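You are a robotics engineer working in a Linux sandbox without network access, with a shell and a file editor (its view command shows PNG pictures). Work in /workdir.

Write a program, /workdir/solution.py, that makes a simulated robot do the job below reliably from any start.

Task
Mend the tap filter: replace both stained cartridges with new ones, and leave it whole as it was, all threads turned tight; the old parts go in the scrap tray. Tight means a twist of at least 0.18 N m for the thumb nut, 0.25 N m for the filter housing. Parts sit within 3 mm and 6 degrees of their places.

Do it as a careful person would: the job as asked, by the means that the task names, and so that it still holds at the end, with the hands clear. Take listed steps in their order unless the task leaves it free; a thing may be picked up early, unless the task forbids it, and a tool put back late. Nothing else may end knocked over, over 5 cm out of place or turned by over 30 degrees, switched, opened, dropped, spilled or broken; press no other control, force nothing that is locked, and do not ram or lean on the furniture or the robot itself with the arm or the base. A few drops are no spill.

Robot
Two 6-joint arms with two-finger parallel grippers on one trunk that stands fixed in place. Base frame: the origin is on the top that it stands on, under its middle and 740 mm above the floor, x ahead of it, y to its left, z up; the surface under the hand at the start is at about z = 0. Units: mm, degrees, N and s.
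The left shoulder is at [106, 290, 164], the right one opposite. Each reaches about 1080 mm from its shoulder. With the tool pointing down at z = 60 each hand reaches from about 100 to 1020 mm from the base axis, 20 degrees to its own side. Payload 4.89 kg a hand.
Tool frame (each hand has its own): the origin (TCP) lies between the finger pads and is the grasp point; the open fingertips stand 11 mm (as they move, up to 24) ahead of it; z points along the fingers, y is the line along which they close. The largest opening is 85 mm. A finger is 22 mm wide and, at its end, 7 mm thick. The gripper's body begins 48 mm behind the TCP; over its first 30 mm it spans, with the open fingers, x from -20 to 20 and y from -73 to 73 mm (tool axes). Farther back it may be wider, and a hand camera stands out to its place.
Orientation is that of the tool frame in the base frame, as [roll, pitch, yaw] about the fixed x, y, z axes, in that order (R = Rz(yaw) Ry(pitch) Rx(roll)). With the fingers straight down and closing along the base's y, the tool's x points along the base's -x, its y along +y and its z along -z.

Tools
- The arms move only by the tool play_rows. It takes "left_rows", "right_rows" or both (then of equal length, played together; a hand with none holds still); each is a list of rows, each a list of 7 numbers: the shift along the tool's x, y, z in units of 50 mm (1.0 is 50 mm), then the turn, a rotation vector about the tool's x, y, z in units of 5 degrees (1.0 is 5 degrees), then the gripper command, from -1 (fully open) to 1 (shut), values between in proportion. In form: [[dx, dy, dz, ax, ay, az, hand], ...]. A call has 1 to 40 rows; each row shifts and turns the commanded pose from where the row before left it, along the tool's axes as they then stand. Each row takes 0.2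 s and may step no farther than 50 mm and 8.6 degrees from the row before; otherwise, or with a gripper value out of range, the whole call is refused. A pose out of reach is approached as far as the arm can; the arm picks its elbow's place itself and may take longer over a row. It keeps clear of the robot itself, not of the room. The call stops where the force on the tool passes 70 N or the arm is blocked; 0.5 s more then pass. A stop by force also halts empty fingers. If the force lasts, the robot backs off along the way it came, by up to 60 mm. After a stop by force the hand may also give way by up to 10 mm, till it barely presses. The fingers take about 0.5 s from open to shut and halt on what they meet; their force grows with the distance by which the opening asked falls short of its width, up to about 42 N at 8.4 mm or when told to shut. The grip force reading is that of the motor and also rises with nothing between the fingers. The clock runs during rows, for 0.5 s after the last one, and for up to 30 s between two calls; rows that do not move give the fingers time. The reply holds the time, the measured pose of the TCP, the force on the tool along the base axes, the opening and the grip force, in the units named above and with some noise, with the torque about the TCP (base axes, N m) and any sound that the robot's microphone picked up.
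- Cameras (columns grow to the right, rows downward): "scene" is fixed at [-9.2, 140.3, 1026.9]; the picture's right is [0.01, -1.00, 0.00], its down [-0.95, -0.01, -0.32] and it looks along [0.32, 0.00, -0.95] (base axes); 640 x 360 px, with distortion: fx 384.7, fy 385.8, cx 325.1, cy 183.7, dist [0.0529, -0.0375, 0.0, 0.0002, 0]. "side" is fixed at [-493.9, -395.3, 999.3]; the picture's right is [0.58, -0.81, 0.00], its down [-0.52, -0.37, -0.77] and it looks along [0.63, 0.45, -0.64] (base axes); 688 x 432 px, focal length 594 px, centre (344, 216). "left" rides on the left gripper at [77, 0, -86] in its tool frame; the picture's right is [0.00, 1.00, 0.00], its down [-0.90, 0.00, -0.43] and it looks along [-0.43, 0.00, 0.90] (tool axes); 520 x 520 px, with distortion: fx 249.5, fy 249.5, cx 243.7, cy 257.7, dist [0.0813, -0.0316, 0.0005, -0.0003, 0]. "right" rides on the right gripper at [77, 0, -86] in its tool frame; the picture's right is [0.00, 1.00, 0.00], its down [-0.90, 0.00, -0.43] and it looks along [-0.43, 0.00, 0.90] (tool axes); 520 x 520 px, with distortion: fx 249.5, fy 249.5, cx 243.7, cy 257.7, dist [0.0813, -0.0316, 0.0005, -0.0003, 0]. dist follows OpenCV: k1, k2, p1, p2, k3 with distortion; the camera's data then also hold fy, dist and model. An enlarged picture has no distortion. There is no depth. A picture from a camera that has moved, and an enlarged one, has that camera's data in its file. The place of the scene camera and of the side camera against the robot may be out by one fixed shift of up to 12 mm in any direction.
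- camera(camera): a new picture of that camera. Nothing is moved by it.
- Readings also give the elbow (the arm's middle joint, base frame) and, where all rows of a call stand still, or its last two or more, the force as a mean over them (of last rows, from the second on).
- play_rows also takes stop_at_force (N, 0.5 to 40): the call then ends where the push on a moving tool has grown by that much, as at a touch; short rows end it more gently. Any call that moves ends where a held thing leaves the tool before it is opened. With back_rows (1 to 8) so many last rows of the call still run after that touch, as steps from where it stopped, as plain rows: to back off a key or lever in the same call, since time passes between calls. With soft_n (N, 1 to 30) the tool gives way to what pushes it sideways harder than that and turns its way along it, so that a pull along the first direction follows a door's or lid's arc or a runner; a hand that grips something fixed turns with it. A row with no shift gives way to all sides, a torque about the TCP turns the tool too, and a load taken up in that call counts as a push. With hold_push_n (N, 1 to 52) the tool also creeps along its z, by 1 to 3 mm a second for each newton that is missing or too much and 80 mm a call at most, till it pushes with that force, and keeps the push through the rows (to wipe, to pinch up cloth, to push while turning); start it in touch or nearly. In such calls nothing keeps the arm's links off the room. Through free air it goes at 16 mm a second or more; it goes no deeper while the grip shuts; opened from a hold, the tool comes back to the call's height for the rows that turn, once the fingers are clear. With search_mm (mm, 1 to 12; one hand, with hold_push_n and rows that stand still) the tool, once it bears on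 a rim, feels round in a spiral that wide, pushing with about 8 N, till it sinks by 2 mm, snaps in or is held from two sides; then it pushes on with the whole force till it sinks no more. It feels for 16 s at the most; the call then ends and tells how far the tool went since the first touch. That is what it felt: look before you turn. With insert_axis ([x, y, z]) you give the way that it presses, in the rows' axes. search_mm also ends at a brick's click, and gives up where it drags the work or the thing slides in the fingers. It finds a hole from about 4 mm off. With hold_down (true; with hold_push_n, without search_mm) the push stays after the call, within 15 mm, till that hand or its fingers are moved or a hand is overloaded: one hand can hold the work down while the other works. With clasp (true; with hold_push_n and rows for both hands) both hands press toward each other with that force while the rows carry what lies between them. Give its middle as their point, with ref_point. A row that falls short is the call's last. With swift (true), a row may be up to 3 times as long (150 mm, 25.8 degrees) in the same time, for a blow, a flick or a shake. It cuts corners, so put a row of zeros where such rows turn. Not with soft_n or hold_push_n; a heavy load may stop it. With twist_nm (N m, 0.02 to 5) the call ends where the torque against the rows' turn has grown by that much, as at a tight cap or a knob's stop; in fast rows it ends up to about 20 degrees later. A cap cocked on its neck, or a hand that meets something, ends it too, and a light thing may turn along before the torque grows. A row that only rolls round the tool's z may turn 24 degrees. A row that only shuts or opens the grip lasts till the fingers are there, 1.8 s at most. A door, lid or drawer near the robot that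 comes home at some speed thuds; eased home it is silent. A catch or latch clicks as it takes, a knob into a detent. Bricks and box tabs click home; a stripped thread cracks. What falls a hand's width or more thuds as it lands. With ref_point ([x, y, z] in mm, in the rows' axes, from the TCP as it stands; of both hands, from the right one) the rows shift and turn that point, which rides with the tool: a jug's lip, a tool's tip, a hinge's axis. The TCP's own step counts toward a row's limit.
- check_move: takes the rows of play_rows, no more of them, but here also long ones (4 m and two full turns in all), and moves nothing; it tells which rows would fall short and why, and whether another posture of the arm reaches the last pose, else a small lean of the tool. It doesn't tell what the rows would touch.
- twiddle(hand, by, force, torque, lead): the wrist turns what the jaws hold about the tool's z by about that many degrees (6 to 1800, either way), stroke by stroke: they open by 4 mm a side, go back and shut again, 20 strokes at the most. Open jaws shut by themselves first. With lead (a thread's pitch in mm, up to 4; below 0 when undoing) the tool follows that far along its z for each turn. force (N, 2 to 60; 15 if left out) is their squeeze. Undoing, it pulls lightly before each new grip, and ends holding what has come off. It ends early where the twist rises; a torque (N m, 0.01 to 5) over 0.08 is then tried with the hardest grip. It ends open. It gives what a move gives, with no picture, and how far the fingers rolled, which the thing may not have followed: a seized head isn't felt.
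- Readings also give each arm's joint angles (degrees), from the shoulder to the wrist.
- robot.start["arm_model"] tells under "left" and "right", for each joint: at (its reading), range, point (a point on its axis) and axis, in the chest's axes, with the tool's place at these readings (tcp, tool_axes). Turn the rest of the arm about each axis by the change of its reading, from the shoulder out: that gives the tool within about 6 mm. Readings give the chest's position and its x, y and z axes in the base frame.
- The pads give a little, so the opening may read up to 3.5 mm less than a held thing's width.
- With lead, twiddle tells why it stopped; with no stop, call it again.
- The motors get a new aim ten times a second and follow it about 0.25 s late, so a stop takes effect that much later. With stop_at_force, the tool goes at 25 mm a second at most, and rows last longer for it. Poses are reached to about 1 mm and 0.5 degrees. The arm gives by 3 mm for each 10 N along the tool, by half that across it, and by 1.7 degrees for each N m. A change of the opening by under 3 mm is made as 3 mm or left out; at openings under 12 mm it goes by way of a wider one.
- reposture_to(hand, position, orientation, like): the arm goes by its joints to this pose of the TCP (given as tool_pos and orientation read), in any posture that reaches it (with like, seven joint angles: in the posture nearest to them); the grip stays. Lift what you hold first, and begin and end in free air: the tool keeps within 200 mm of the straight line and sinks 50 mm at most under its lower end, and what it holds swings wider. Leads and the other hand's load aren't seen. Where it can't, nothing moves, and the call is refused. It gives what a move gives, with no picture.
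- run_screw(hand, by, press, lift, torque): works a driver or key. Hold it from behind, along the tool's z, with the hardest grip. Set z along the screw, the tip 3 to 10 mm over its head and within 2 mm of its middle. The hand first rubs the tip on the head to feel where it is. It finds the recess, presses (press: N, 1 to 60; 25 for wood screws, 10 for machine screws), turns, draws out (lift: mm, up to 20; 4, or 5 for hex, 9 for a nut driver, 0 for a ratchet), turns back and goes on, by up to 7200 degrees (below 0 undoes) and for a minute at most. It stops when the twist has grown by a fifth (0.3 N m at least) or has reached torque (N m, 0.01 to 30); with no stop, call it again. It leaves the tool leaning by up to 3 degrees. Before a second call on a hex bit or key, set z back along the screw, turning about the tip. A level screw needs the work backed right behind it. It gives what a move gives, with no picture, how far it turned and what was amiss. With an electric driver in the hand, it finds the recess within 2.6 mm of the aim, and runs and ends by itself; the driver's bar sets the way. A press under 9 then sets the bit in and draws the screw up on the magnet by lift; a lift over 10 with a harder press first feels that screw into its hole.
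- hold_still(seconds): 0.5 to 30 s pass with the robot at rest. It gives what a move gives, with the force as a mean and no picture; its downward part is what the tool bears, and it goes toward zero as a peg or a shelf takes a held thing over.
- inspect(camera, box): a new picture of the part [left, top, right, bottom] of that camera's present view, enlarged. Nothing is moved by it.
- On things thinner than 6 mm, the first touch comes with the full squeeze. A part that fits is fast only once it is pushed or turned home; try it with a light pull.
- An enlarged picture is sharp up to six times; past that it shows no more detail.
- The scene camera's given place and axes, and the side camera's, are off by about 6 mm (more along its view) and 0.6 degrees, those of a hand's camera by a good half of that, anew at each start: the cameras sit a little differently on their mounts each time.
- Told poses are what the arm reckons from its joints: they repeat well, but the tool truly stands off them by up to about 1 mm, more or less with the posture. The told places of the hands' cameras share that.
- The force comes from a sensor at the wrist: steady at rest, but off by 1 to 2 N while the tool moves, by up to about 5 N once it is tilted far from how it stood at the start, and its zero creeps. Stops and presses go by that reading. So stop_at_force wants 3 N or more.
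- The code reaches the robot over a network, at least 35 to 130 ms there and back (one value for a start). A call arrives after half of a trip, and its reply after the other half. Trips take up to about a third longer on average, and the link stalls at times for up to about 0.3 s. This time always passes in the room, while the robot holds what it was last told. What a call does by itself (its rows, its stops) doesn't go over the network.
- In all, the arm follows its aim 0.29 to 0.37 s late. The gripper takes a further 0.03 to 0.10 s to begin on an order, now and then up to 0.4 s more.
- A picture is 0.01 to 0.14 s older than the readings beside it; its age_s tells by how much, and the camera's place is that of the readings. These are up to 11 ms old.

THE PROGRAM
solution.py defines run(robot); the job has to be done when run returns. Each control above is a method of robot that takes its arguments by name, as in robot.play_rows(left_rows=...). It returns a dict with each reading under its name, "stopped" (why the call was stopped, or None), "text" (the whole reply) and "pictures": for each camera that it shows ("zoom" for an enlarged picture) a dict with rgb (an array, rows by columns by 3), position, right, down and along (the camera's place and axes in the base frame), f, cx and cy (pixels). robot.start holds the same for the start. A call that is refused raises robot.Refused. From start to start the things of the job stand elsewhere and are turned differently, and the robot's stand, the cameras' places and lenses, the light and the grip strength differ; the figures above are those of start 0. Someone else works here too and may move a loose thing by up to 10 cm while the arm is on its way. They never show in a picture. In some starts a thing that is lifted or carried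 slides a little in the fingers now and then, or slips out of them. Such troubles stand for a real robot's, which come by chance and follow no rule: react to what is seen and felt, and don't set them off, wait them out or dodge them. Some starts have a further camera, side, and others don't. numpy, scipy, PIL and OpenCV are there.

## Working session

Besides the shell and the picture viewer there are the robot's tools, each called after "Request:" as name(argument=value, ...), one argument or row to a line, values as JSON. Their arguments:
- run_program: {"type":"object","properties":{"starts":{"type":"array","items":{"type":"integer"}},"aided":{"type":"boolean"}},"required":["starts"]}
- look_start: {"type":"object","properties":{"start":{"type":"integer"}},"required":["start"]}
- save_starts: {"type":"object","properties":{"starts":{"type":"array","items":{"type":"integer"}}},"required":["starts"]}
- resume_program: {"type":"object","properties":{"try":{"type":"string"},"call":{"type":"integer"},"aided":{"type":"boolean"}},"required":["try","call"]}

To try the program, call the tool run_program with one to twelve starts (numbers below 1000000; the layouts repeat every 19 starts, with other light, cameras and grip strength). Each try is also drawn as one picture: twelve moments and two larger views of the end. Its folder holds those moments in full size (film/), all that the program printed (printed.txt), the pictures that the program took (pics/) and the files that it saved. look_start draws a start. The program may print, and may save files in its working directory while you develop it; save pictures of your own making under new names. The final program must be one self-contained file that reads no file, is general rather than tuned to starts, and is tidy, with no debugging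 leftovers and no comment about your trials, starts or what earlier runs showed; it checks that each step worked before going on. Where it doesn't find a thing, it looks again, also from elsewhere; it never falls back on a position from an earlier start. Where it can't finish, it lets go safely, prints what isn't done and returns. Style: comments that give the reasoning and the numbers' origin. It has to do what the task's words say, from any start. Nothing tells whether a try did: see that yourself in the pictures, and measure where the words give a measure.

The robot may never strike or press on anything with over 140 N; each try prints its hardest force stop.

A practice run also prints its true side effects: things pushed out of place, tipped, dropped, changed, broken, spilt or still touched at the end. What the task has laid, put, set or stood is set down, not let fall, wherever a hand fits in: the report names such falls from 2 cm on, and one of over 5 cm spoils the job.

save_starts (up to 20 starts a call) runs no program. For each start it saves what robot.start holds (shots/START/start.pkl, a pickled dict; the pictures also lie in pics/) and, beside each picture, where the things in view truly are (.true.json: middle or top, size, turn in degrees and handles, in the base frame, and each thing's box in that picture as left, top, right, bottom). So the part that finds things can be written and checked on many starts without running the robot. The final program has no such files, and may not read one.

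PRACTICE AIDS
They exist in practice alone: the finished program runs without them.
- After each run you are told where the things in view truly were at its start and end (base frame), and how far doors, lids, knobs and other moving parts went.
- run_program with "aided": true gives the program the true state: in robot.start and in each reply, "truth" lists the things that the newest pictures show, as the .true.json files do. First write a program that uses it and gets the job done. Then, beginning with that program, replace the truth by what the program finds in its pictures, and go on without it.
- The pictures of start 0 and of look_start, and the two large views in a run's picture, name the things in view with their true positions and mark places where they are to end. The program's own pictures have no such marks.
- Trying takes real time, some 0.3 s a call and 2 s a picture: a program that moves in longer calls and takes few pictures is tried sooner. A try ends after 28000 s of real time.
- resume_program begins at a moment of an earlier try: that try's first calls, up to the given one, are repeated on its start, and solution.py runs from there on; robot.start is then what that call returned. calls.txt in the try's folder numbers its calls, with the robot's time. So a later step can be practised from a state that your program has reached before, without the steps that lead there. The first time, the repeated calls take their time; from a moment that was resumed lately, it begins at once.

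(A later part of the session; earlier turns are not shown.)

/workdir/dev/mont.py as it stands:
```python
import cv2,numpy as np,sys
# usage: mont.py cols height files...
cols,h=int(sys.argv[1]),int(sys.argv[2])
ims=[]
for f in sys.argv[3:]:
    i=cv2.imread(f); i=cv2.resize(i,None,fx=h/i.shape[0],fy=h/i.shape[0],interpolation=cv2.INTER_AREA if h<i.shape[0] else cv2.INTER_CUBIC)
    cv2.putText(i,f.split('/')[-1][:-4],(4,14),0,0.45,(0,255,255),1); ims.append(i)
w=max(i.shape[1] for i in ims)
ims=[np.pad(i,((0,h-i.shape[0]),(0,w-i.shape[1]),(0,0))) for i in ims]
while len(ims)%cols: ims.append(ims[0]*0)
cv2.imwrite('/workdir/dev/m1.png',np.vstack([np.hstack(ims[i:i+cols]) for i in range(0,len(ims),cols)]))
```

Request:
resume_program(
  try="runs/003_start0",
  call=14,
  aided=true,
)

```text
start 0: the program ran to its end; ended at 413 s after 50 calls; force stops 0; side effects: none; picture: runs/004_start0/film.png
truly, at the start (base frame, mm): sediment cartridge middle [113.0, 87.0, 8.0], turned 104.0 degrees; carbon cartridge middle [219.0, 102.0, 75.0], turned -94.0 degrees; sediment cartridge middle [135.0, -195.0, 8.0], turned 90.0 degrees; resin cartridge middle [219.0, 102.0, 109.0], turned -94.0 degrees; filter housing middle [219.0, 102.0, 92.0], turned -94.0 degrees; stained cartridge middle [219.0, 102.0, 58.0], turned -94.0 degrees; stained cartridge middle [219.0, 102.0, 92.0], turned -94.0 degrees; scrap top [314.0, -93.0, 4.0], turned 61.0 degrees; leaflet middle [567.0, 207.0, 132.0], turned -100.0 degrees; scrap tray middle [314.0, -93.0, 14.0], turned 61.0 degrees
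truly, at the end (base frame, mm): bowl seal middle [219.0, 102.0, 38.0], turned -94.0 degrees; sediment cartridge middle [113.0, 87.0, 8.0], turned 104.0 degrees; carbon cartridge middle [219.0, 102.0, 75.0], turned -94.0 degrees; sediment cartridge middle [135.0, -195.0, 8.0], turned 90.0 degrees; resin cartridge middle [219.0, 102.0, 109.0], turned -94.0 degrees; thumb nut middle [219.0, 102.0, 133.0], turned -106.0 degrees; filter housing middle [330.0, 40.0, 52.0], turned -93.0 degrees; stained cartridge middle [219.0, 102.0, 58.0], turned -94.0 degrees; stained cartridge middle [219.0, 102.0, 92.0], turned -94.0 degrees; scrap top [314.0, -93.0, 4.0], turned 61.0 degrees; scrap tray middle [314.0, -93.0, 14.0], turned 61.0 degrees; leaflet middle [567.0, 207.0, 132.0], turned -100.0 degrees
left_mean force: [-0.15, 0.66, 0.26]
left_wrist_torque: [-0.09, -0.02, -0.01]
left_grip_width: 85.3
left_finger_force: 0.1
left_joint angles: [-19.6, -7.8, 0.0, 100.6, 92.8, 90.0, -19.6]
left_elbow: [8.0, 394.0, 585.1]
right_tool_pos: [219.1, 103.1, 152.1]
right_orientation: [-178.7, -0.7, -121.0]
right_force: [-0.4, 0.2, -0.2]
right_mean force: [-0.27, 0.13, -0.06]
right_wrist_torque: [-0.02, -0.06, -0.01]
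right_grip_width: 44.0
right_finger_force: 0.0
right_joint angles: [59.5, 12.0, 0.0, 106.1, 117.4, 91.3, 0.5]
right_elbow: [99.0, -340.0, 580.0]
chest position: [-0.3, -0.1, 164.1]
chest axes: [[1.0, 0.0, 0.0], [0.0, 1.0, 0.0], [0.0, 0.0, 1.0]]
fingers rolled: -360.0
strokes: 4
[219. 102. 200.] t 397.6 [218.8, 102.4, 199.7] [-180.0, 0.1, -120.1] F [-0.2, -0.1, 0.4] T [0.02, -0.02, -0.02] w 0.0 25.8 j7 -1.0 stopped in row 6 (right hand): the held thing left the tool; the commanded pose is now the measured one ['stopped in row 6 (right hand): the held thing left the tool; the commanded pose is now the measured one']
[220. -10. 200.] t 399.5 [219.5, -10.2, 199.6] [-180.0, 0.1, -120.1] F [-0.1, 0.6, -0.1] T [-0.07, 0.0, 0.01] w 0.0 26.1 j7 -8.9 None []
[220. -10.  35.] t 401.7 [220.7, -9.9, 35.4] [-180.0, 0.1, -120.1] F [-0.4, -0.2, -0.3] T [0.03, -0.05, 0.0] w 0.0 26.2 j7 -9.0 None []
[220. -10.  20.] t 404.0 [220.0, -10.1, 23.4] [-180.0, 0.1, -120.1] F [-0.4, 0.1, 1.1] T [-0.03, -0.04, 0.01] w 0.0 25.7 j7 -8.9 stopped in row 8 (right hand): the force on the tool changed by as much as was asked; the commanded pose now lies on the row's line, as far along as the tool got ["stopped in row 8 (right hand): the force on the tool changed by as much as was asked; the commanded pose now lies on the row's line, as far along as the tool got"]
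     thumb nut [219.0, 102.0, 133.0] -106.0 0 {'foot_top_z': [125.0, 140.0]}
grip45 t 406.0 [219.9, -10.1, 23.4] [180.0, 0.1, -119.8] F [0.4, 0.0, 0.0] T [0.02, 0.07, 0.0] w 45.1 0.1 j7 -9.3 None []
[220. -10.  80.] t 407.6 [219.6, -10.0, 80.6] [179.9, -0.2, -120.3] F [0.0, 0.3, 0.0] T [-0.03, 0.01, -0.02] w 45.1 0.0 j7 -8.8 None []
grip65 t 409.2 [219.6, -10.0, 80.5] [179.9, -0.2, -120.3] F [0.1, 0.3, 0.1] T [-0.04, 0.01, -0.02] w 65.1 0.0 j7 -8.8 None []
[220. -10. 200.] t 411.0 [219.9, -10.1, 199.5] [-179.7, -0.1, -119.8] F [-0.6, 0.0, -0.2] T [0.02, -0.09, -0.01] w 65.1 0.0 j7 -9.1 None []
[219. 102. 180.] t 412.8 [218.9, 102.1, 180.2] [179.7, 0.0, -119.8] F [0.3, 0.3, 0.1] T [-0.03, 0.04, -0.01] w 65.1 0.0 j7 -1.4 None []
```

```bash
cd /workdir; d=$(ls -d runs/* | tail -1); echo $d; grep -v -E '^(left_|right_|chest)' $d/printed.txt | head -32; ls $d/pics | grep png | tr '\n' ' '
```

```text
runs/004_start0
tw{'by': -720, 'force': 30, 'lead': -2} t 127.1 [219.4, 101.1, 156.3] [-179.8, 0.1, 28.2] F [-0.1, 0.2, -0.3] T [-0.01, -0.01, -0.01] w 56.7 41.1 j7 -149.5 it has come off its thread and is still held ['fingers rolled: -510.0', 'strokes: 4', 'stopped: it has come off its thread and is still held']
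     filter housing [219.0, 102.0, 103.0] 55.0 1 {'foot_top_z': [50.0, 156.0]}
time: 127.1
fingers rolled: -510.0
strokes: 4
stopped: it has come off its thread and is still held
[219. 102. 180.] t 132.1 [218.9, 101.9, 179.1] [-179.9, 0.0, -120.0] F [0.3, 0.0, -1.0] T [0.02, 0.04, -0.02] w 56.7 41.6 j7 -1.1 None []
[219. 102. 260.] t 134.4 [218.9, 101.7, 260.5] [-179.9, 0.0, -120.0] F [0.5, -0.4, -0.5] T [0.05, 0.08, -0.02] w 56.7 41.6 j7 -1.1 None []
     filter housing [219.0, 102.0, 207.0] -93.0 1 {'foot_top_z': [154.0, 260.0]}
[330.  40. 260.] t 136.5 [329.8, 39.7, 259.2] [-179.9, 0.0, -120.0] F [-0.6, 0.2, -0.7] T [-0.04, -0.08, -0.01] w 56.7 41.4 j7 -15.0 None []
[330.  40. 115.] t 138.5 [329.8, 40.6, 115.5] [179.8, 0.2, -120.0] F [0.3, 0.2, -0.2] T [-0.03, 0.05, 0.01] w 56.7 41.8 j7 -15.1 None []
[330.  40. 100.] t 140.7 [329.6, 39.7, 105.1] [179.8, 0.2, -120.0] F [0.8, 0.0, 1.3] T [0.01, 0.12, 0.01] w 56.7 41.5 j7 -15.1 stopped in row 8 (right hand): the force on the tool changed by as much as was asked; the commanded pose now lies on the row's line, as far along as the tool got ["stopped in row 8 (right hand): the force on the tool changed by as much as was asked; the commanded pose now lies on the row's line, as far along as the tool got"]
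     filter housing [330.0, 40.0, 52.0] -93.0 0 {'foot_top_z': [0.0, 105.0]}
grip80 t 142.3 [329.6, 39.8, 105.1] [-180.0, -0.3, -120.0] F [0.4, 0.3, 0.0] T [-0.04, 0.05, 0.01] w 79.9 0.1 j7 -15.0 None []
[330.  40. 200.] t 144.1 [330.4, 39.7, 200.0] [179.8, 0.2, -120.0] F [-0.1, -0.2, 0.2] T [0.03, 0.0, -0.01] w 79.9 0.0 j7 -15.2 None []
[219. 102. 200.] t 146.0 [218.5, 102.4, 199.9] [-179.8, 0.1, -120.0] F [0.2, 0.0, 0.4] T [0.02, 0.01, 0.01] w 79.9 0.1 j7 -1.0 None []
grip45 t 147.8 [218.5, 102.4, 199.8] [-179.8, 0.1, -120.0] F [-0.3, -0.3, 0.7] T [0.06, -0.05, 0.01] w 44.8 0.0 j7 -1.0 None []
[219. 102. 143.] t 149.3 [219.6, 101.6, 142.7] [179.9, -0.1, -120.1] F [0.0, 0.4, 0.1] T [-0.05, 0.0, 0.01] w 44.8 0.1 j7 -1.2 None []
     thumb nut [219.0, 102.0, 125.0] -94.0 0 {'foot_top_z': [118.0, 133.0]}
grip15 t 151.0 [219.4, 102.3, 144.4] [179.7, -0.1, -120.0] F [-1.3, 1.2, 3.1] T [0.2, 0.31, -0.06] w 30.0 41.5 j7 -1.3 None []
tw{'by': -360, 'force': 30, 'lead': -1.5} t 198.0 [219.3, 102.4, 145.3] [179.8, -0.5, -120.4] F [0.5, -0.2, -0.2] T [0.03, 0.07, 0.0] w 44.8 0.1 j7 -0.8 None ['fingers rolled: -360.0', 'strokes: 5']
     thumb nut [219.0, 102.0, 126.0] -94.0 0 {'foot_top_z': [119.0, 134.0]}
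tw{'by': -360, 'force': 30, 'lead': -1.5} t 236.5 [218.8, 102.2, 146.6] [-179.7, -0.7, -120.3] F [-0.4, 0.1, -0.1] T [0.01, -0.05, 0.0] w 44.8 0.0 j7 -0.7 None ['fingers rolled: -360.0', 'strokes: 4']
     thumb nut [219.0, 102.0, 128.0] -95.0 0 {'foot_top_z': [120.0, 135.0]}
tw{'by': -360, 'force': 30, 'lead': -1.5} t 275.5 [218.8, 102.7, 148.0] [-179.2, -0.9, -120.7] F [-0.6, -0.2, -0.5] T [0.03, -0.09, 0.0] w 44.3 0.1 j7 0.0 None ['fingers rolled: -360.0', 'strokes: 4']
     thumb nut [219.0, 102.0, 129.0] -97.0 0 {'foot_top_z': [121.0, 136.0]}
tw{'by': -360, 'force': 30, 'lead': -1.5} t 315.9 [218.8, 102.3, 149.5] [-179.0, -0.7, -120.8] F [0.2, -0.1, 0.4] T [0.03, 0.03, 0.01] w 44.3 0.1 j7 0.1 None ['fingers rolled: -360.0', 'strokes: 4']
     thumb nut [219.0, 102.0, 130.0] -100.0 0 {'foot_top_z': [123.0, 138.0]}
tw{'by': -360, 'force': 30, 'lead': -1.5} t 356.0 [218.6, 101.9, 150.5] [-179.3, -0.5, -120.9] F [-0.5, 0.2, 0.0] T [-0.01, -0.05, -0.01] w 44.0 0.0 j7 0.1 None ['fingers rolled: -360.0', 'strokes: 4']
     thumb nut [219.0, 102.0, 131.0] -105.0 0 {'foot_top_z': [124.0, 139.0]}
tw{'by': -360, 'force': 30, 'lead': -1.5} t 395.9 [219.1, 103.1, 152.1] [-178.7, -0.7, -121.0] F [-0.4, 0.2, -0.2] T [-0.02, -0.06, -0.01] w 44.0 0.0 j7 0.5 None ['fingers rolled: -360.0', 'strokes: 4']
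     thumb nut [219.0, 102.0, 133.0] -106.0 0 {'foot_top_z': [125.0, 140.0]}
018_right.png 021_right.png 023_right.png 024_zoom.png 027_right.png 028_zoom.png 032_right.png 037_right.png 038_zoom.png 039_zoom.png 042_right.png 045_right.png 048_right.png 051_right.png 054_right.png 057_right.png 060_right.png 063_right.png 065_right.png 066_zoom.png 070_right.png 073_right.png 077_right.png 078_zoom.png 
```

```bash
cd /workdir; python3 dev/mont.py 3 400 runs/004_start0/pics/{024_zoom,028_zoom,039_zoom,038_zoom,045_right,078_zoom}.png; cat runs/004_start0/calls.txt | tr '\n' ';'
```

```text
1 2.8 s play_rows;2 2.9 s camera;3 4.4 s play_rows;4 4.5 s camera;5 5.6 s play_rows;6 6.8 s play_rows;7 8.4 s play_rows;8 8.4 s camera;9 10.0 s play_rows;10 10.1 s camera;11 48.1 s twiddle;12 48.1 s camera;13 87.5 s twiddle;14 87.6 s camera;15 127.1 s twiddle;16 127.2 s camera;17 132.1 s play_rows;18 132.2 s camera;19 132.2 s inspect;20 134.4 s play_rows;21 134.5 s camera;22 134.5 s inspect;23 136.5 s play_rows;24 138.5 s play_rows;25 140.7 s play_rows;26 140.8 s camera;27 142.3 s play_rows;28 144.1 s play_rows;29 146.0 s play_rows;30 146.1 s camera;31 146.2 s inspect;32 146.2 s inspect;33 147.8 s play_rows;34 149.3 s play_rows;35 149.4 s camera;36 151.0 s play_rows;37 151.0 s camera;38 198.0 s twiddle;39 198.0 s camera;40 236.5 s twiddle;41 236.5 s camera;42 275.5 s twiddle;43 275.6 s camera;44 315.9 s twiddle;45 315.9 s camera;46 356.0 s twiddle;47 356.1 s camera;48 395.9 s twiddle;49 396.0 s camera;50 397.6 s play_rows;51 397.6 s camera;52 397.7 s inspect;53 399.5 s play_rows;54 401.7 s play_rows;55 404.0 s play_rows;56 404.1 s camera;57 406.0 s play_rows;58 407.6 s play_rows;59 407.6 s camera;60 409.2 s play_rows;61 411.0 s play_rows;62 412.8 s play_rows;63 412.8 s camera;64 412.9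 s inspect;
```

View /workdir/dev/m1.png

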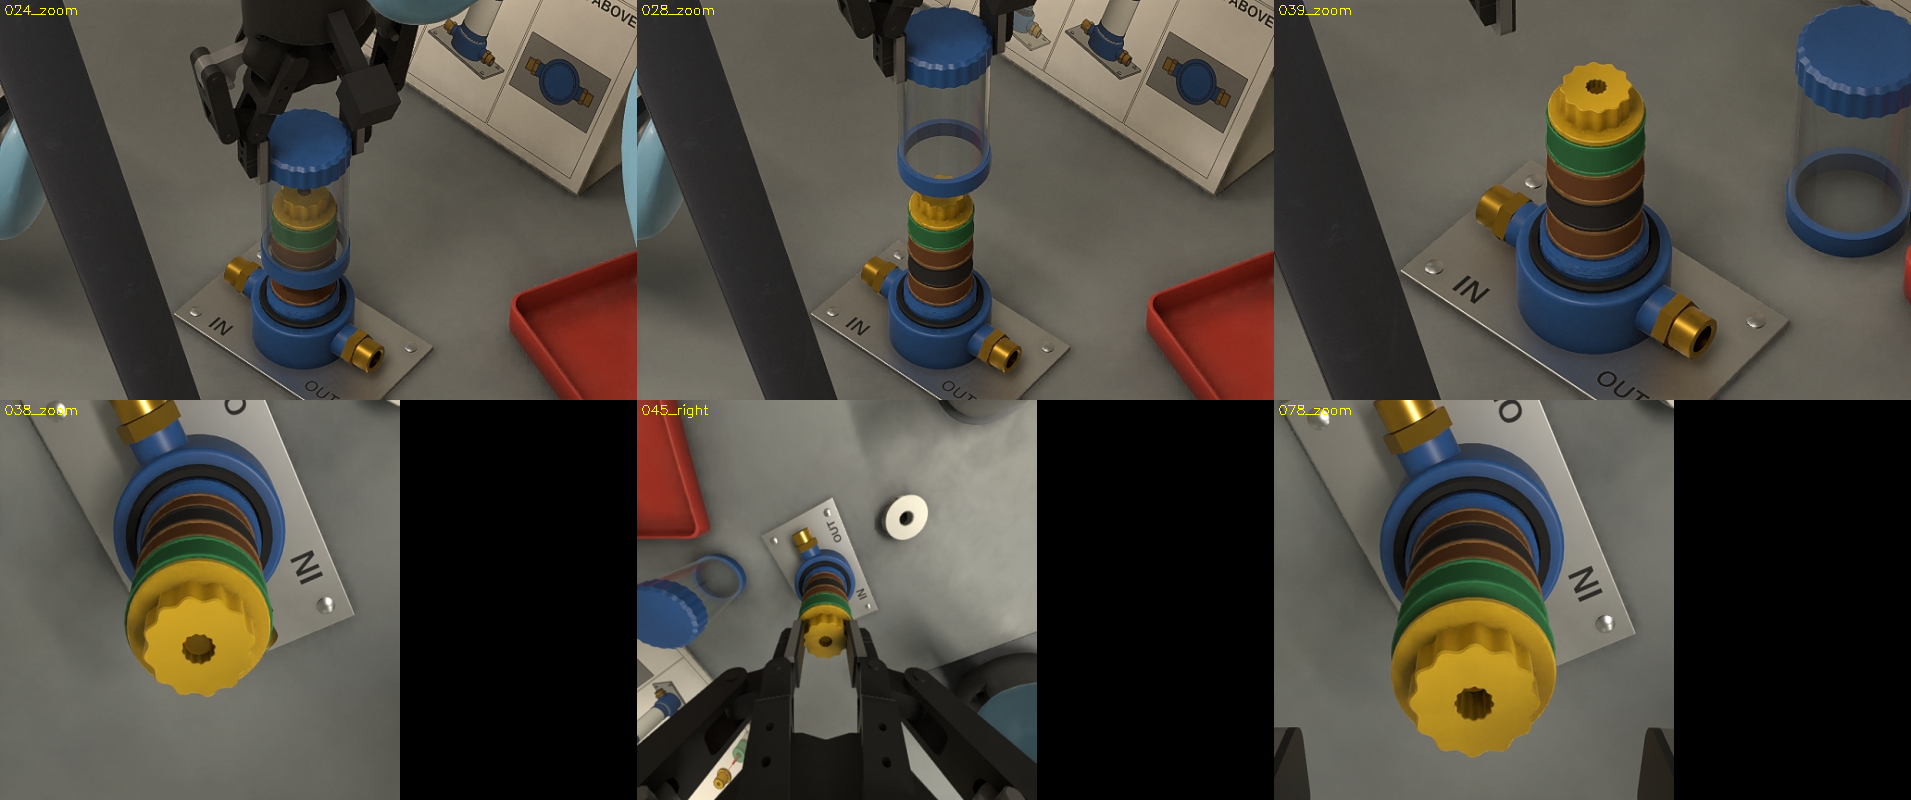

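```bash
cd /workdir; cat > dev/xlib.py <<'E'
import numpy as np, cv2, pickle
from scipy.spatial.transform import Rotation as Rot
def RR(az,tilt=0):
    a,t=np.radians([az,tilt]); h=np.array([np.cos(a),np.sin(a),0]); up=np.array([0,0,1.])
    x=np.cos(t)*h+np.sin(t)*up; z=np.sin(t)*h-np.cos(t)*up
    return np.column_stack([x,np.cross(z,x),z])
def G(w): return float(np.clip(1-2*w/85,-1,1))
class A:
    def __init__(s,robot,n,g=None):
        s.r=robot; s.n=n; s.last=robot.start
        if n+'_tool_pos' not in s.last: s.last=robot.hold_still(seconds=0.5)
        s.g=G(s.last[n+'_grip_width']) if g is None else g; s.cp,s.cR=s.pose()
    def pose(s): return np.array(s.last[s.n+'_tool_pos']), Rot.from_euler('xyz',s.last[s.n+'_orientation'],degrees=True).as_matrix()
    def show(s,tag=''):
        l=s.last;n=s.n
        extra=[x[:150] for x in l['text'].split('\n') if not x.startswith(('left_','right_','chest','time','left joints','right joints'))]
        print(tag,'t',l['time'],l[n+'_tool_pos'],l[n+'_orientation'],'F',l.get(n+'_mean force',l[n+'_force']),'T',l[n+'_wrist_torque'],'w',l[n+'_grip_width'],l[n+'_finger_force'],'j7',l[n+'_joint angles'][6],extra or '')
    def rows(s,rows,tag='',**k):
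        s.last=s.r.play_rows(**{s.n+'_rows':[list(map(float,r)) for r in rows]},**k); s.show(tag)
        for r in rows:
            s.cp=s.cp+s.cR@np.array(r[:3])*50; s.cR=s.cR@Rot.from_rotvec(np.radians(np.array(r[3:6])*5)).as_matrix()
        if s.last['stopped'] or 'hold_push_n' in k or 'soft_n' in k: s.cp,s.cR=s.pose()
        return s.last
    def move(s,p,R=None,step=40,tag='',**k):
        p0,R0=s.cp,s.cR; R=R0 if R is None else R; p=np.array(p,float)
        w=Rot.from_matrix(R0.T@R).as_rotvec()
        n=int(max(1,np.ceil(np.linalg.norm(p-p0)/step),np.ceil(np.degrees(np.linalg.norm(w))/8)))
        rows=[]
        for i in range(n):
            Ri=R0@Rot.from_rotvec(w*i/n).as_matrix()
            rows.append([*(Ri.T@(p-p0)/n/50),*(np.degrees(w)/n/5),s.g])
        if 'stop_at_force' not in k: rows+=[[0]*6+[s.g]]*2; n+=2
        for i in range(0,n,40): s.rows(rows[i:i+40],tag=tag+str(np.round(p,1)),**k)
        return s.last
    def roll(s,deg,dz=0,step=23,still=0,**k):
        n=int(np.ceil(abs(deg)/step))
        return s.rows([[0,0,dz/n/50,0,0,deg/n/5,s.g]]*n+[[0]*6+[s.g]]*still,tag=f'roll{deg}',**k)
    def grip(s,w,n=1,**k):
        s.g=G(w); return s.rows([[0]*6+[s.g]]*n,tag=f'grip{w}',**k)
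    def tw(s,**k):
        s.last=s.r.twiddle(hand=s.n,**k); s.show('tw'+str(k)); s.cp,s.cR=s.pose(); s.g=G(s.last[s.n+'_grip_width']) if s.last[s.n+'_finger_force']<5 else 1; return s.last
    def pic(s): return s.r.camera(camera=s.n)
    def zoom(s,p,half=60):
        P,R=s.pose(); q=R.T@(np.array(p)-P)-[77,0,-86]
        d=q@[-0.43,0,0.903]; u=243.7+249.5*q[1]/d; v=257.7+249.5*(q@[-0.903,0,-0.43])/d
        return s.r.inspect(camera=s.n,box=[int(u-half),int(v-half),int(u+half),int(v+half)])
def T(r,name): return [o for o in r['truth'] if o['name']==name]
def PT(r,*names):
    for o in r['truth']:
        if any(n in o['name'] for n in names): print('    ',o['name'],o.get('centre'),o.get('yaw'),o.get('tilt'))
E
cat > dev/e1.py <<'E'
def run(robot):
    a=A(robot,'right')
    x,y,z0=219,102,0
    R=RR(240)
    side=lambda:robot.inspect(camera='side',box=[300,225,400,335])
    a.move([x,y,153],R)
    a.roll(150)
    for i in range(4):
        a.grip(0,3)
        a.roll(-300,-1.25*300/360,still=3)
        r=a.rows([[0,0,-1.5/50,0,0,0,1]]+[[0]*6+[1]]*3,tag='pull')
        if r['right_mean force'][2]>-2: break
        a.rows([[0,0,1.5/50,0,0,0,1]])
        a.grip(40)
        a.roll(300)
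    PT(a.pic(),'nut')
    a.move([x,y,190],step=10); a.roll(150); side()
    a.move([220,-10,190],R)
    a.move([220,-10,35],R)
    a.move([220,-10,20],R,step=2,stop_at_force=4); PT(a.pic(),'nut')
    a.grip(45)
    a.move([220,-10,80],R); a.pic()
    a.grip(60)
    a.move([220,-10,200],R)
    R=RR(240,35); o=-8*R[:,2]
    spots=[(170,-90,0),(300,-120,4),(230,-200,0),(328,-66,4)]
    for k in range(4):
        zc=109.5-17*k
        a.move(np.array([x,y,170])+o,R); a.zoom([x,y,zc+8])
        a.move(np.array([x,y,zc+5])+o,R,step=20)
        a.grip(0,3); PT(a.zoom([x,y,zc+8],70),'resin','carbon','stained'); side()
        a.move(np.array([x,y,170])+o,R,step=15); a.pic()
        s=np.array(spots[k],float)
        a.move(s+[0,0,170]+o,R)
        a.move(s+[0,0,25]+o,R)
        a.move(s+[0,0,5]+o,R,step=2,stop_at_force=4)
        a.grip(60)
        a.move(s+[0,0,170]+o,R)
    a.move(np.array([x,y,170])+o,R); a.zoom([x,y,120],45);robot.inspect(camera='side',box=[310,260,380,335])
    a.move(np.array([x,y,170]),RR(240)); a.zoom([x,y,100],60)
E
cat dev/xlib.py dev/e1.py > solution.py
```

```text
(no output)
```

Request:
resume_program(
  try="runs/004_start0",
  call=49,
  aided=true,
)

```text
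start 0: the program ran to its end; ended at 495 s after 80 calls; force stops 7, the hardest at 109 N; side effects: none; picture: runs/005_start0/film.png
truly, at the start (base frame, mm): sediment cartridge middle [113.0, 87.0, 8.0], turned 104.0 degrees; carbon cartridge middle [219.0, 102.0, 75.0], turned -94.0 degrees; sediment cartridge middle [135.0, -195.0, 8.0], turned 90.0 degrees; resin cartridge middle [219.0, 102.0, 109.0], turned -94.0 degrees; filter housing middle [219.0, 102.0, 92.0], turned -94.0 degrees; stained cartridge middle [219.0, 102.0, 58.0], turned -94.0 degrees; stained cartridge middle [219.0, 102.0, 92.0], turned -94.0 degrees; scrap top [314.0, -93.0, 4.0], turned 61.0 degrees; leaflet middle [567.0, 207.0, 132.0], turned -100.0 degrees; scrap tray middle [314.0, -93.0, 14.0], turned 61.0 degrees
truly, at the end (base frame, mm): bowl seal middle [219.0, 102.0, 38.0], turned -94.0 degrees; sediment cartridge middle [113.0, 87.0, 8.0], turned 104.0 degrees; carbon cartridge middle [231.0, -200.0, 25.0], turned -85.0 degrees; sediment cartridge middle [135.0, -195.0, 8.0], turned 90.0 degrees; resin cartridge middle [169.0, -90.0, 25.0], turned -94.0 degrees; thumb nut middle [220.0, -10.0, 7.0], turned 44.0 degrees; filter housing middle [330.0, 40.0, 52.0], turned -93.0 degrees; stained cartridge middle [231.0, -200.0, 8.0], turned -94.0 degrees; stained cartridge middle [169.0, -90.0, 8.0], turned -94.0 degrees; scrap top [314.0, -93.0, 4.0], turned 61.0 degrees; scrap tray middle [314.0, -93.0, 14.0], turned 61.0 degrees; leaflet middle [567.0, 207.0, 132.0], turned -100.0 degrees
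the me']
[330.3 -62.  180.6] t 483.7 [220.5, 104.2, 82.8] [179.4, -33.1, -120.3] F [-2.5, 2.1, -3.0] T [0.2, -0.44, 0.12] w 11.9 41.5 j7 -0.8 ['stops so far: 5, the hardest at 109 N', 'stopped in row 3 (right hand): the force on the tool passed its limit at 82 N (the readings are from after the stop); the commanded pose is now the me']
[330.3 -62.   35.6] t 484.8 [220.4, 104.1, 82.8] [179.4, -33.0, -121.0] F [-2.9, 2.6, -3.3] T [0.1, -0.36, 0.09] w 11.9 42.1 j7 -0.3 ['stops so far: 6, the hardest at 109 N', 'stopped in row 3 (right hand): the force on the tool passed its limit at 83 N (the readings are from after the stop); the commanded pose is now the me']
[330.3 -62.   15.6] t 485.9 [220.4, 104.2, 82.8] [179.5, -33.0, -121.1] F [-1.9, 1.0, -0.8] T [-0.17, -0.4, 0.15] w 11.9 41.8 j7 -0.2 ['stops so far: 6, the hardest at 109 N', "stopped in row 3 (right hand): the force on the tool changed by as much as was asked; the commanded pose now lies on the row's line, as far along as t"]
[330.3 -62.   15.6] t 487.0 [220.4, 104.2, 82.8] [179.5, -33.1, -121.1] F [-1.5, 0.6, -2.2] T [0.01, -0.27, 0.01] w 11.9 41.9 j7 -0.2 ['stops so far: 6, the hardest at 109 N', "stopped in row 3 (right hand): the force on the tool changed by as much as was asked; the commanded pose now lies on the row's line, as far along as t"]
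[330.3 -62.   15.6] t 488.1 [220.4, 104.2, 82.8] [179.5, -33.1, -121.2] F [-1.5, 1.6, -1.2] T [-0.32, -0.05, 0.1] w 11.9 42.1 j7 -0.2 ['stops so far: 6, the hardest at 109 N', "stopped in row 3 (right hand): the force on the tool changed by as much as was asked; the commanded pose now lies on the row's line, as far along as t"]
grip60 t 489.4 [220.5, 104.1, 82.7] [179.5, -33.1, -121.2] F [-0.99, 0.54, -1.3] T [-0.11, -0.06, 0.07] w 59.9 0.0 j7 -0.1 ['stops so far: 6, the hardest at 109 N']
[330.3 -62.  180.6] t 490.6 [236.9, 77.8, 97.7] [179.5, -33.4, -121.3] F [-4.7, 2.7, -1.9] T [-0.08, -0.11, 0.1] w 66.7 2.1 j7 -2.1 ['stops so far: 7, the hardest at 109 N', 'stopped in row 4 (right hand): the force on the tool passed its limit at 90 N (the readings are from after the stop); the commanded pose is now the me']
[221.3 106.  176.6] t 492.4 [221.0, 105.0, 176.2] [179.7, -34.5, -119.8] F [-1.18, -0.37, -0.45] T [0.02, -0.06, 0.02] w 59.7 0.2 j7 -1.0 ['stops so far: 7, the hardest at 109 N']
[219. 102. 170.] t 494.8 [218.5, 101.6, 169.9] [179.9, 0.5, -119.9] F [0.14, 0.64, 0.0] T [-0.08, 0.04, 0.0] w 59.7 0.1 j7 -1.3 ['stops so far: 7, the hardest at 109 N']
```

```bash
cd /workdir; d=$(ls -d runs/* | tail -1); echo $d; grep -v -E '^(left_|right_|chest)' $d/printed.txt | head -40; ls $d/pics | grep png | tr '\n' ' '
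```

```text
runs/005_start0
[219. 102. 153.] t 397.3 [219.0, 102.2, 152.7] [-179.9, -0.1, -120.2] F [-0.23, 0.26, 0.08] T [-0.06, -0.03, -0.01] w 44.0 0.0 j7 -0.9 
roll150 t 399.6 [219.2, 102.3, 152.7] [179.9, 0.2, 90.0] F [-0.9, -0.2, -0.1] T [0.03, -0.14, 0.0] w 44.0 0.0 j7 148.9 
grip0 t 401.1 [219.1, 102.3, 152.9] [179.9, 0.2, 89.9] F [-0.82, -0.4, 0.55] T [0.08, -0.09, 0.01] w 29.2 41.5 j7 149.0 
roll-300 t 405.3 [219.0, 102.1, 154.0] [-180.0, 0.0, 30.1] F [-0.08, -0.13, 0.2] T [0.08, -0.02, -0.01] w 29.2 41.2 j7 -151.2 
pull t 406.9 [218.9, 102.2, 155.7] [-180.0, 0.0, 30.1] F [-0.36, -0.32, 0.24] T [0.01, -0.09, -0.01] w 29.2 41.8 j7 -151.2 
     thumb nut [219.0, 102.0, 135.0] -166.0 0
[219. 102. 190.] t 408.9 [218.9, 102.0, 190.4] [-180.0, 0.0, 30.1] F [-0.49, 0.17, -0.52] T [-0.04, -0.07, -0.01] w 29.2 41.5 j7 -151.2 
roll150 t 411.2 [219.0, 102.0, 190.1] [-179.9, -0.1, -119.8] F [-0.3, 0.2, 0.1] T [0.0, -0.03, -0.01] w 29.2 42.0 j7 -1.3 
[220. -10. 190.] t 413.0 [219.9, -10.2, 190.2] [-179.9, -0.1, -119.9] F [-0.33, -0.34, -0.47] T [-0.08, -0.04, -0.01] w 29.2 41.3 j7 -9.0 
[220. -10.  35.] t 415.0 [219.9, -10.0, 34.9] [-179.9, 0.0, -119.9] F [0.29, 0.28, 0.06] T [0.05, 0.04, 0.0] w 29.2 41.7 j7 -9.1 
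[220. -10.  20.] t 416.9 [220.2, -10.3, 28.0] [-179.9, -0.1, -119.9] F [-0.2, 0.3, 0.9] T [0.01, 0.0, 0.02] w 29.2 41.6 j7 -9.1 ["stopped in row 7 (right hand): the force on the tool changed by as much as was asked; the commanded pose now lies on the row's line, as far along as t"]
     thumb nut [220.0, -10.0, 7.0] 44.0 0
grip45 t 418.1 [220.1, -10.3, 27.9] [-179.9, -0.1, -119.9] F [-0.18, -0.02, 0.37] T [0.01, -0.03, 0.01] w 45.1 0.0 j7 -9.1 
[220. -10.  80.] t 419.7 [219.9, -10.1, 80.0] [-179.9, -0.1, -119.9] F [-0.5, -0.62, 0.42] T [0.07, -0.06, 0.0] w 45.1 0.1 j7 -9.1 
grip60 t 420.9 [219.9, -10.1, 80.0] [-179.9, -0.1, -119.9] F [-0.39, -0.46, -0.02] T [0.06, -0.02, -0.01] w 59.9 0.1 j7 -9.1 
[220. -10. 200.] t 422.9 [220.0, -10.0, 199.8] [-179.9, -0.1, -119.9] F [-0.66, -0.39, 0.75] T [0.03, -0.15, -0.01] w 59.9 0.0 j7 -9.1 
[221.3 106.  176.6] t 425.0 [221.0, 106.1, 176.9] [-179.9, -34.9, -120.1] F [-1.21, 0.01, -0.14] T [-0.07, -0.08, 0.07] w 59.9 0.1 j7 -0.6 
[221.3 106.  121.1] t 426.9 [221.2, 106.3, 120.9] [180.0, -34.9, -120.1] F [-1.08, 0.28, -1.13] T [-0.01, -0.17, 0.13] w 59.9 0.1 j7 -0.6 
grip0 t 428.5 [221.4, 105.7, 120.9] [-179.9, -34.9, -120.1] F [-1.46, 0.07, -0.48] T [-0.01, -0.17, 0.12] w 42.1 41.1 j7 -0.6 
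     carbon cartridge [219.0, 102.0, 75.0] -94.0 0
     resin cartridge [219.0, 102.0, 109.0] -94.0 0
     stained cartridge [219.0, 102.0, 58.0] -94.0 0
     stained cartridge [219.0, 102.0, 92.0] -94.0 0
[221.3 106.  176.6] t 430.6 [221.2, 105.6, 176.8] [-179.9, -34.9, -120.1] F [-1.24, -0.45, -1.34] T [-0.03, -0.11, 0.08] w 42.1 41.2 j7 -0.7 
[172.3 -86.  176.6] t 432.8 [171.7, -86.1, 175.7] [-179.9, -34.9, -120.1] F [-0.75, -0.44, -1.46] T [-0.08, -0.04, 0.07] w 42.1 41.6 j7 -6.2 
[172.3 -86.   31.6] t 434.8 [171.2, -85.8, 36.8] [-180.0, -35.3, -120.1] F [-2.8, -2.24, 14.89] T [0.04, -0.1, 0.06] w 42.1 42.2 j7 -6.2 
[172.3 -86.   11.6] t 435.8 [171.3, -85.6, 36.8] [-180.0, -35.3, -120.1] F [-1.0, 0.2, 2.0] T [-0.02, -0.15, 0.12] w 42.1 41.6 j7 -6.2 ["stopped in row 2 (right hand): the force on the tool changed by as much as was asked; the commanded pose now lies on the row's line, as far along as t"]
grip60 t 437.0 [171.3, -85.7, 36.8] [179.7, -34.9, -119.9] F [-1.33, 0.1, 0.16] T [0.02, -0.17, 0.12] w 59.7 0.1 j7 -6.4 
[172.3 -86.  176.6] t 438.9 [172.1, -87.5, 176.7] [-179.9, -34.7, -120.1] F [-0.78, -0.41, -0.16] T [-0.08, -0.04, 0.03] w 59.7 0.0 j7 -6.4 
[221.3 106.  176.6] t 441.1 [222.2, 104.7, 177.6] [-179.9, -34.8, -120.1] F [-1.22, 0.76, -0.75] T [-0.14, -0.1, 0.13] w 59.7 0.1 j7 -0.8 
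[221.3 106.  104.1] t 443.1 [222.4, 105.0, 105.8] [-179.9, -34.8, -120.1] F [-0.96, 0.35, -1.44] T [-0.08, -0.09, 0.1] w 59.7 0.1 j7 -0.8 
grip0 t 444.7 [221.8, 105.9, 106.6] [179.9, -34.8, -120.0] F [-3.18, 1.17, 2.81] T [-0.13, -0.09, 0.07] w 41.3 41.3 j7 -0.8 
     carbon cartridge [220.0, 102.0, 75.0] -93.0 1
     resin cartridge [169.0, -90.0, 25.0] -94.0 0
     stained cartridge [219.0, 102.0, 58.0] -94.0 0
     stained cartridge [169.0, -90.0, 8.0] -94.0 0
[221.3 106.  176.6] t 446.2 [221.0, 105.5, 114.4] [179.7, -34.0, -120.1] F [-1.4, 2.2, -6.2] T [-0.11, -0.39, 0.21] w 11.9 41.7 j7 -0.8 ['stops so far: 1, the hardest at 87 N', 'stopped in row 4 (right hand): the force on the tool passed its limit at 87 N (the readings are from after the stop); the commanded pose is now the me']
[ 302.3 -116.   180.6] t 447.3 [220.9, 105.0, 114.5] [179.1, -32.9, -120.5] F [-2.4, 1.4, -2.3] T [0.29, -0.36, 0.12] w 11.9 41.9 j7 -0.7 ['stops so far: 2, the hardest at 87 N', 'stopped in row 3 (right hand): the force on the tool passed its limit at 82 N (the readings are from after the stop); the commanded pose is now the me']
[ 302.3 -116.    35.6] t 448.3 [220.8, 104.2, 114.5] [178.5, -31.7, -121.5] F [-4.0, 5.6, 0.0] T [-0.35, -0.28, 0.06] w 11.9 42.1 j7 -0.3 ['stops so far: 3, the hardest at 109 N', 'stopped in row 3 (right hand): the force on the tool passed its limit at 109 N (the readings are from after the stop); the commanded pose is now the m']
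[ 302.3 -116.    15.6] t 449.4 [220.7, 104.3, 114.5] [179.0, -31.7, -121.8] F [-2.3, 0.6, -1.1] T [-0.03, -0.29, 0.06] w 11.9 41.9 j7 0.1 ['stops so far: 3, the hardest at 109 N', "stopped in row 3 (right hand): the force on the tool changed by as much as was asked; the commanded pose now lies on the row's line, as far along as t"]
065_right.png 071_right.png 074_zoom.png 079_right.png 082_right.png 086_zoom.png 089_zoom.png 090_zoom.png 092_right.png 100_zoom.png 103_zoom.png 104_zoom.png 106_right.png 116_zoom.png 120_zoom.png 121_zoom.png 123_right.png 130_zoom.png 133_zoom.png 134_zoom.png 136_right.png 146_zoom.png 147_zoom.png 149_zoom.png 
```

```bash
cd /workdir; python3 dev/mont.py 4 360 runs/005_start0/pics/{074_zoom,086_zoom,089_zoom,090_zoom,092_right,146_zoom,147_zoom,149_zoom}.png; cat runs/005_start0/calls.txt | tail -n +50 | cut -d' ' -f1,2,4 | tr '\n' ';'
```

```text
50 397.3 play_rows;51 399.6 play_rows;52 401.1 play_rows;53 405.3 play_rows;54 406.9 play_rows;55 406.9 camera;56 408.9 play_rows;57 411.2 play_rows;58 411.2 inspect;59 413.0 play_rows;60 415.0 play_rows;61 416.9 play_rows;62 416.9 camera;63 418.1 play_rows;64 419.7 play_rows;65 419.7 camera;66 420.9 play_rows;67 422.9 play_rows;68 425.0 play_rows;69 425.2 inspect;70 426.9 play_rows;71 428.5 play_rows;72 428.6 inspect;73 428.6 inspect;74 430.6 play_rows;75 430.7 camera;76 432.8 play_rows;77 434.8 play_rows;78 435.8 play_rows;79 437.0 play_rows;80 438.9 play_rows;81 441.1 play_rows;82 441.2 inspect;83 443.1 play_rows;84 444.7 play_rows;85 444.8 inspect;86 444.8 inspect;87 446.2 play_rows;88 446.2 camera;89 447.3 play_rows;90 448.3 play_rows;91 449.4 play_rows;92 450.4 play_rows;93 451.5 play_rows;94 452.7 play_rows;95 454.0 play_rows;96 456.6 play_rows;97 459.0 play_rows;98 459.0 inspect;99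 461.2 play_rows;100 462.8 play_rows;101 462.8 inspect;102 462.9 inspect;103 465.3 play_rows;104 465.3 camera;105 468.1 play_rows;106 470.1 play_rows;107 471.1 play_rows;108 472.3 play_rows;109 474.2 play_rows;110 477.0 play_rows;111 477.0 inspect;112 479.4 play_rows;113 481.2 play_rows;114 481.2 inspect;115 481.3 inspect;116 482.6 play_rows;117 482.7 camera;118 483.7 play_rows;119 484.8 play_rows;120 485.9 play_rows;121 487.0 play_rows;122 488.1 play_rows;123 489.4 play_rows;124 490.6 play_rows;125 492.4 play_rows;126 492.4 inspect;127 492.6 inspect;128 494.8 play_rows;129 494.9 inspect;
```

View /workdir/dev/m1.png

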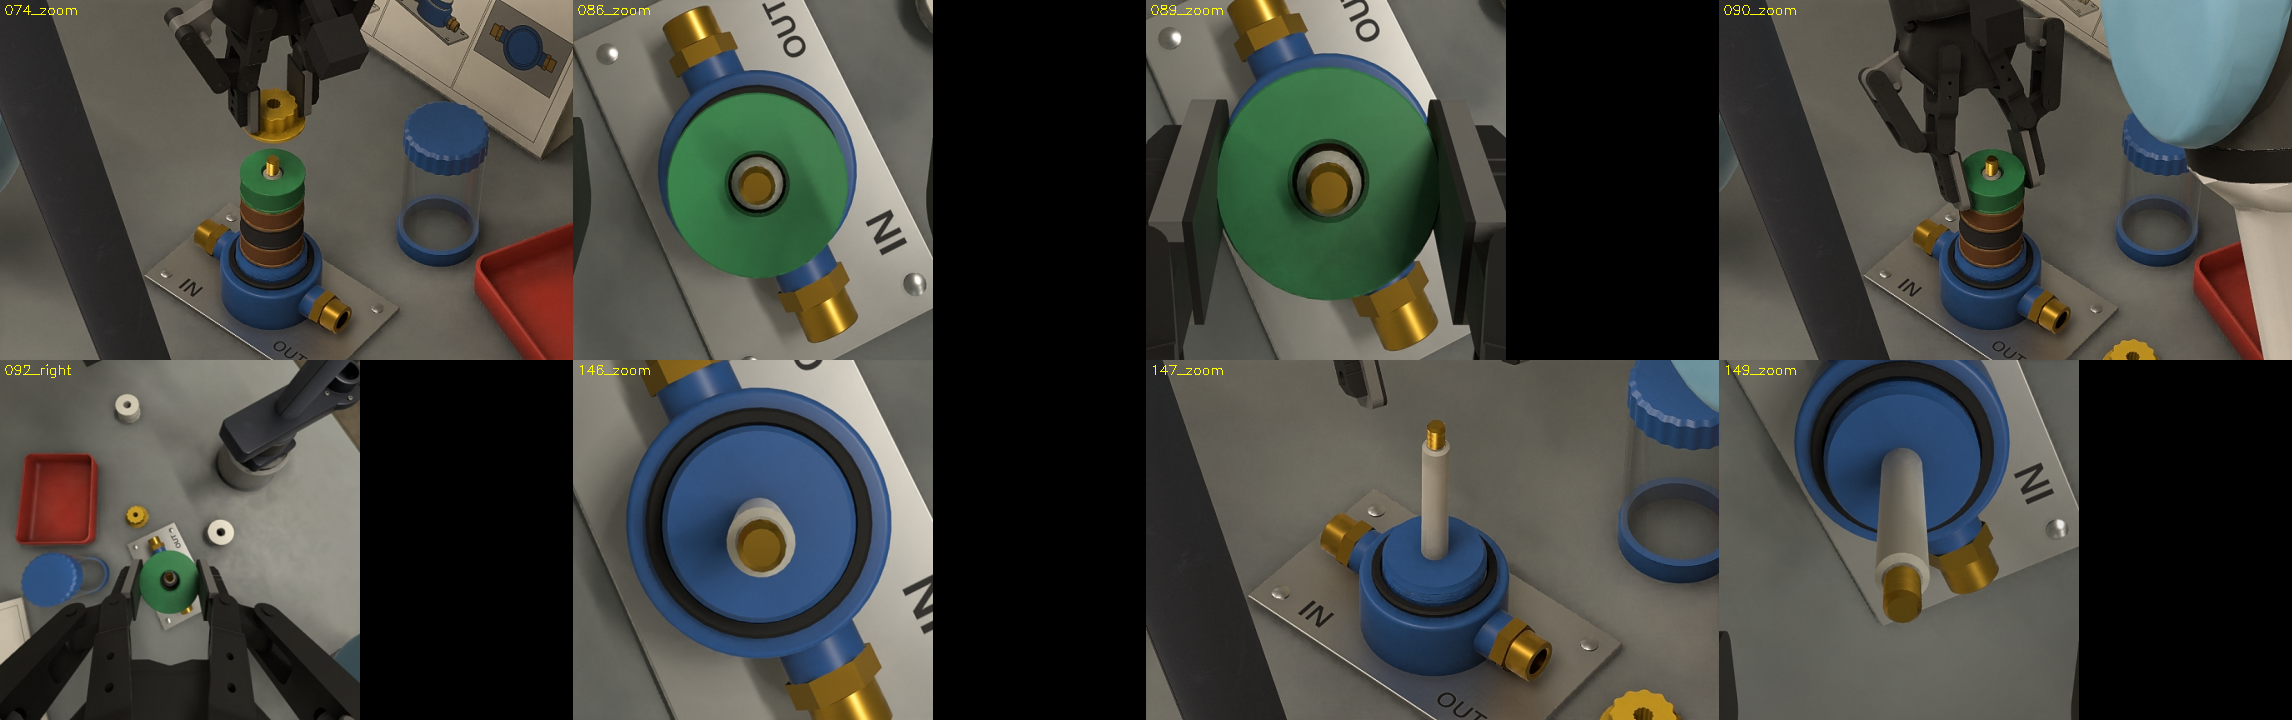

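```bash
cd /workdir; python3 - <<'E'
s=open('dev/xlib.py').read()
s=s.replace("        if s.last['stopped'] or 'hold","        if s.last['stopped'] and 'limit' in s.last['stopped']: raise SystemExit\n        if s.last['stopped'] or 'hold")
s=s.replace("x[:150]","x[:90]")
s=s.replace("; s.show(tag)\n","\n        if tag!='q': s.show(tag)\n")
open('dev/xlib.py','w').write(s)
E
cat > dev/e1.py <<'E'
def sweep(a,step,n,lim=9):
    out=[]
    for i in range(n):
        r=a.rows([[0,0,0,0,0,step/5,a.g]],tag='q')
        out.append((r['right_joint angles'][6],r['right_wrist_torque'][2]))
        if 'sound' in r['text'] or 'heard' in r['text']: a.show('snd')
        if abs(out[-1][1])>lim: break
    print('sweep',out)
def undo(a,pitch):
    for i in range(12):
        a.g=1; a.rows([[0]*6+[1]]*2,tag='q')
        a.rows([[0,0,-pitch*320/360/14/50,0,0,-320/14/5,1]]*14,tag='q')
        r=a.rows([[0,0,-1.5/50,0,0,0,1]]+[[0]*6+[1]]*3,tag='pull')
        if r['right_mean force'][2]>-2: break
        a.rows([[0,0,1.5/50,0,0,0,1]],tag='q')
        a.g=G(r['right_grip_width']+10)
        a.rows([[0]*6+[a.g]]*2+[[0,0,0,0,0,320/14/5,a.g]]*14,tag='q')
def run(robot):
    a=A(robot,'right')
    x,y,z0=219,102,0
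    R=RR(240)
    def cm(p,R):
        d=a.cR.T@(np.array(p)-a.cp)/50; w=np.degrees(Rot.from_matrix(a.cR.T@R).as_rotvec())/5
        print(p,robot.check_move(right_rows=[[*map(float,d),*map(float,w),0]])['text'])
    a.move([x,y,300],R)
    for p in [(0,0,50),(0,0,200),(-50,0,300),(86,11,25),(60,0,25),(100,-250,25),(100,280,100),(500,430,330),(300,0,-50)]: cm(p,R)
    a.grip(70)
    a.move([x,y,146],R)
    a.roll(160)
    a.grip(0,3)
    sweep(a,-0.5,6);sweep(a,-3,8);sweep(a,1.5,30,0.4)
    undo(a,2)
    PT(a.pic(),'housing')
    a.move([x,y,260],step=20); a.roll(160)
    a.move([330,40,260],R)
    a.move([330,40,115],R)
    a.move([330,40,100],R,step=2,stop_at_force=4)
    a.grip(80)
    a.move([330,40,200],R)
    a.move([x,y,200],R)
    a.grip(42)
    a.move([x,y,146],R)
    a.roll(160)
    a.grip(0,3)
    sweep(a,-0.5,6);sweep(a,-3,8);sweep(a,1.5,30,0.3)
    undo(a,1.25)
    a.move([x,y,170],step=10)
    PT(a.pic(),'nut')
E
cat dev/xlib.py dev/e1.py > solution.py
```

```text
(no output)
```

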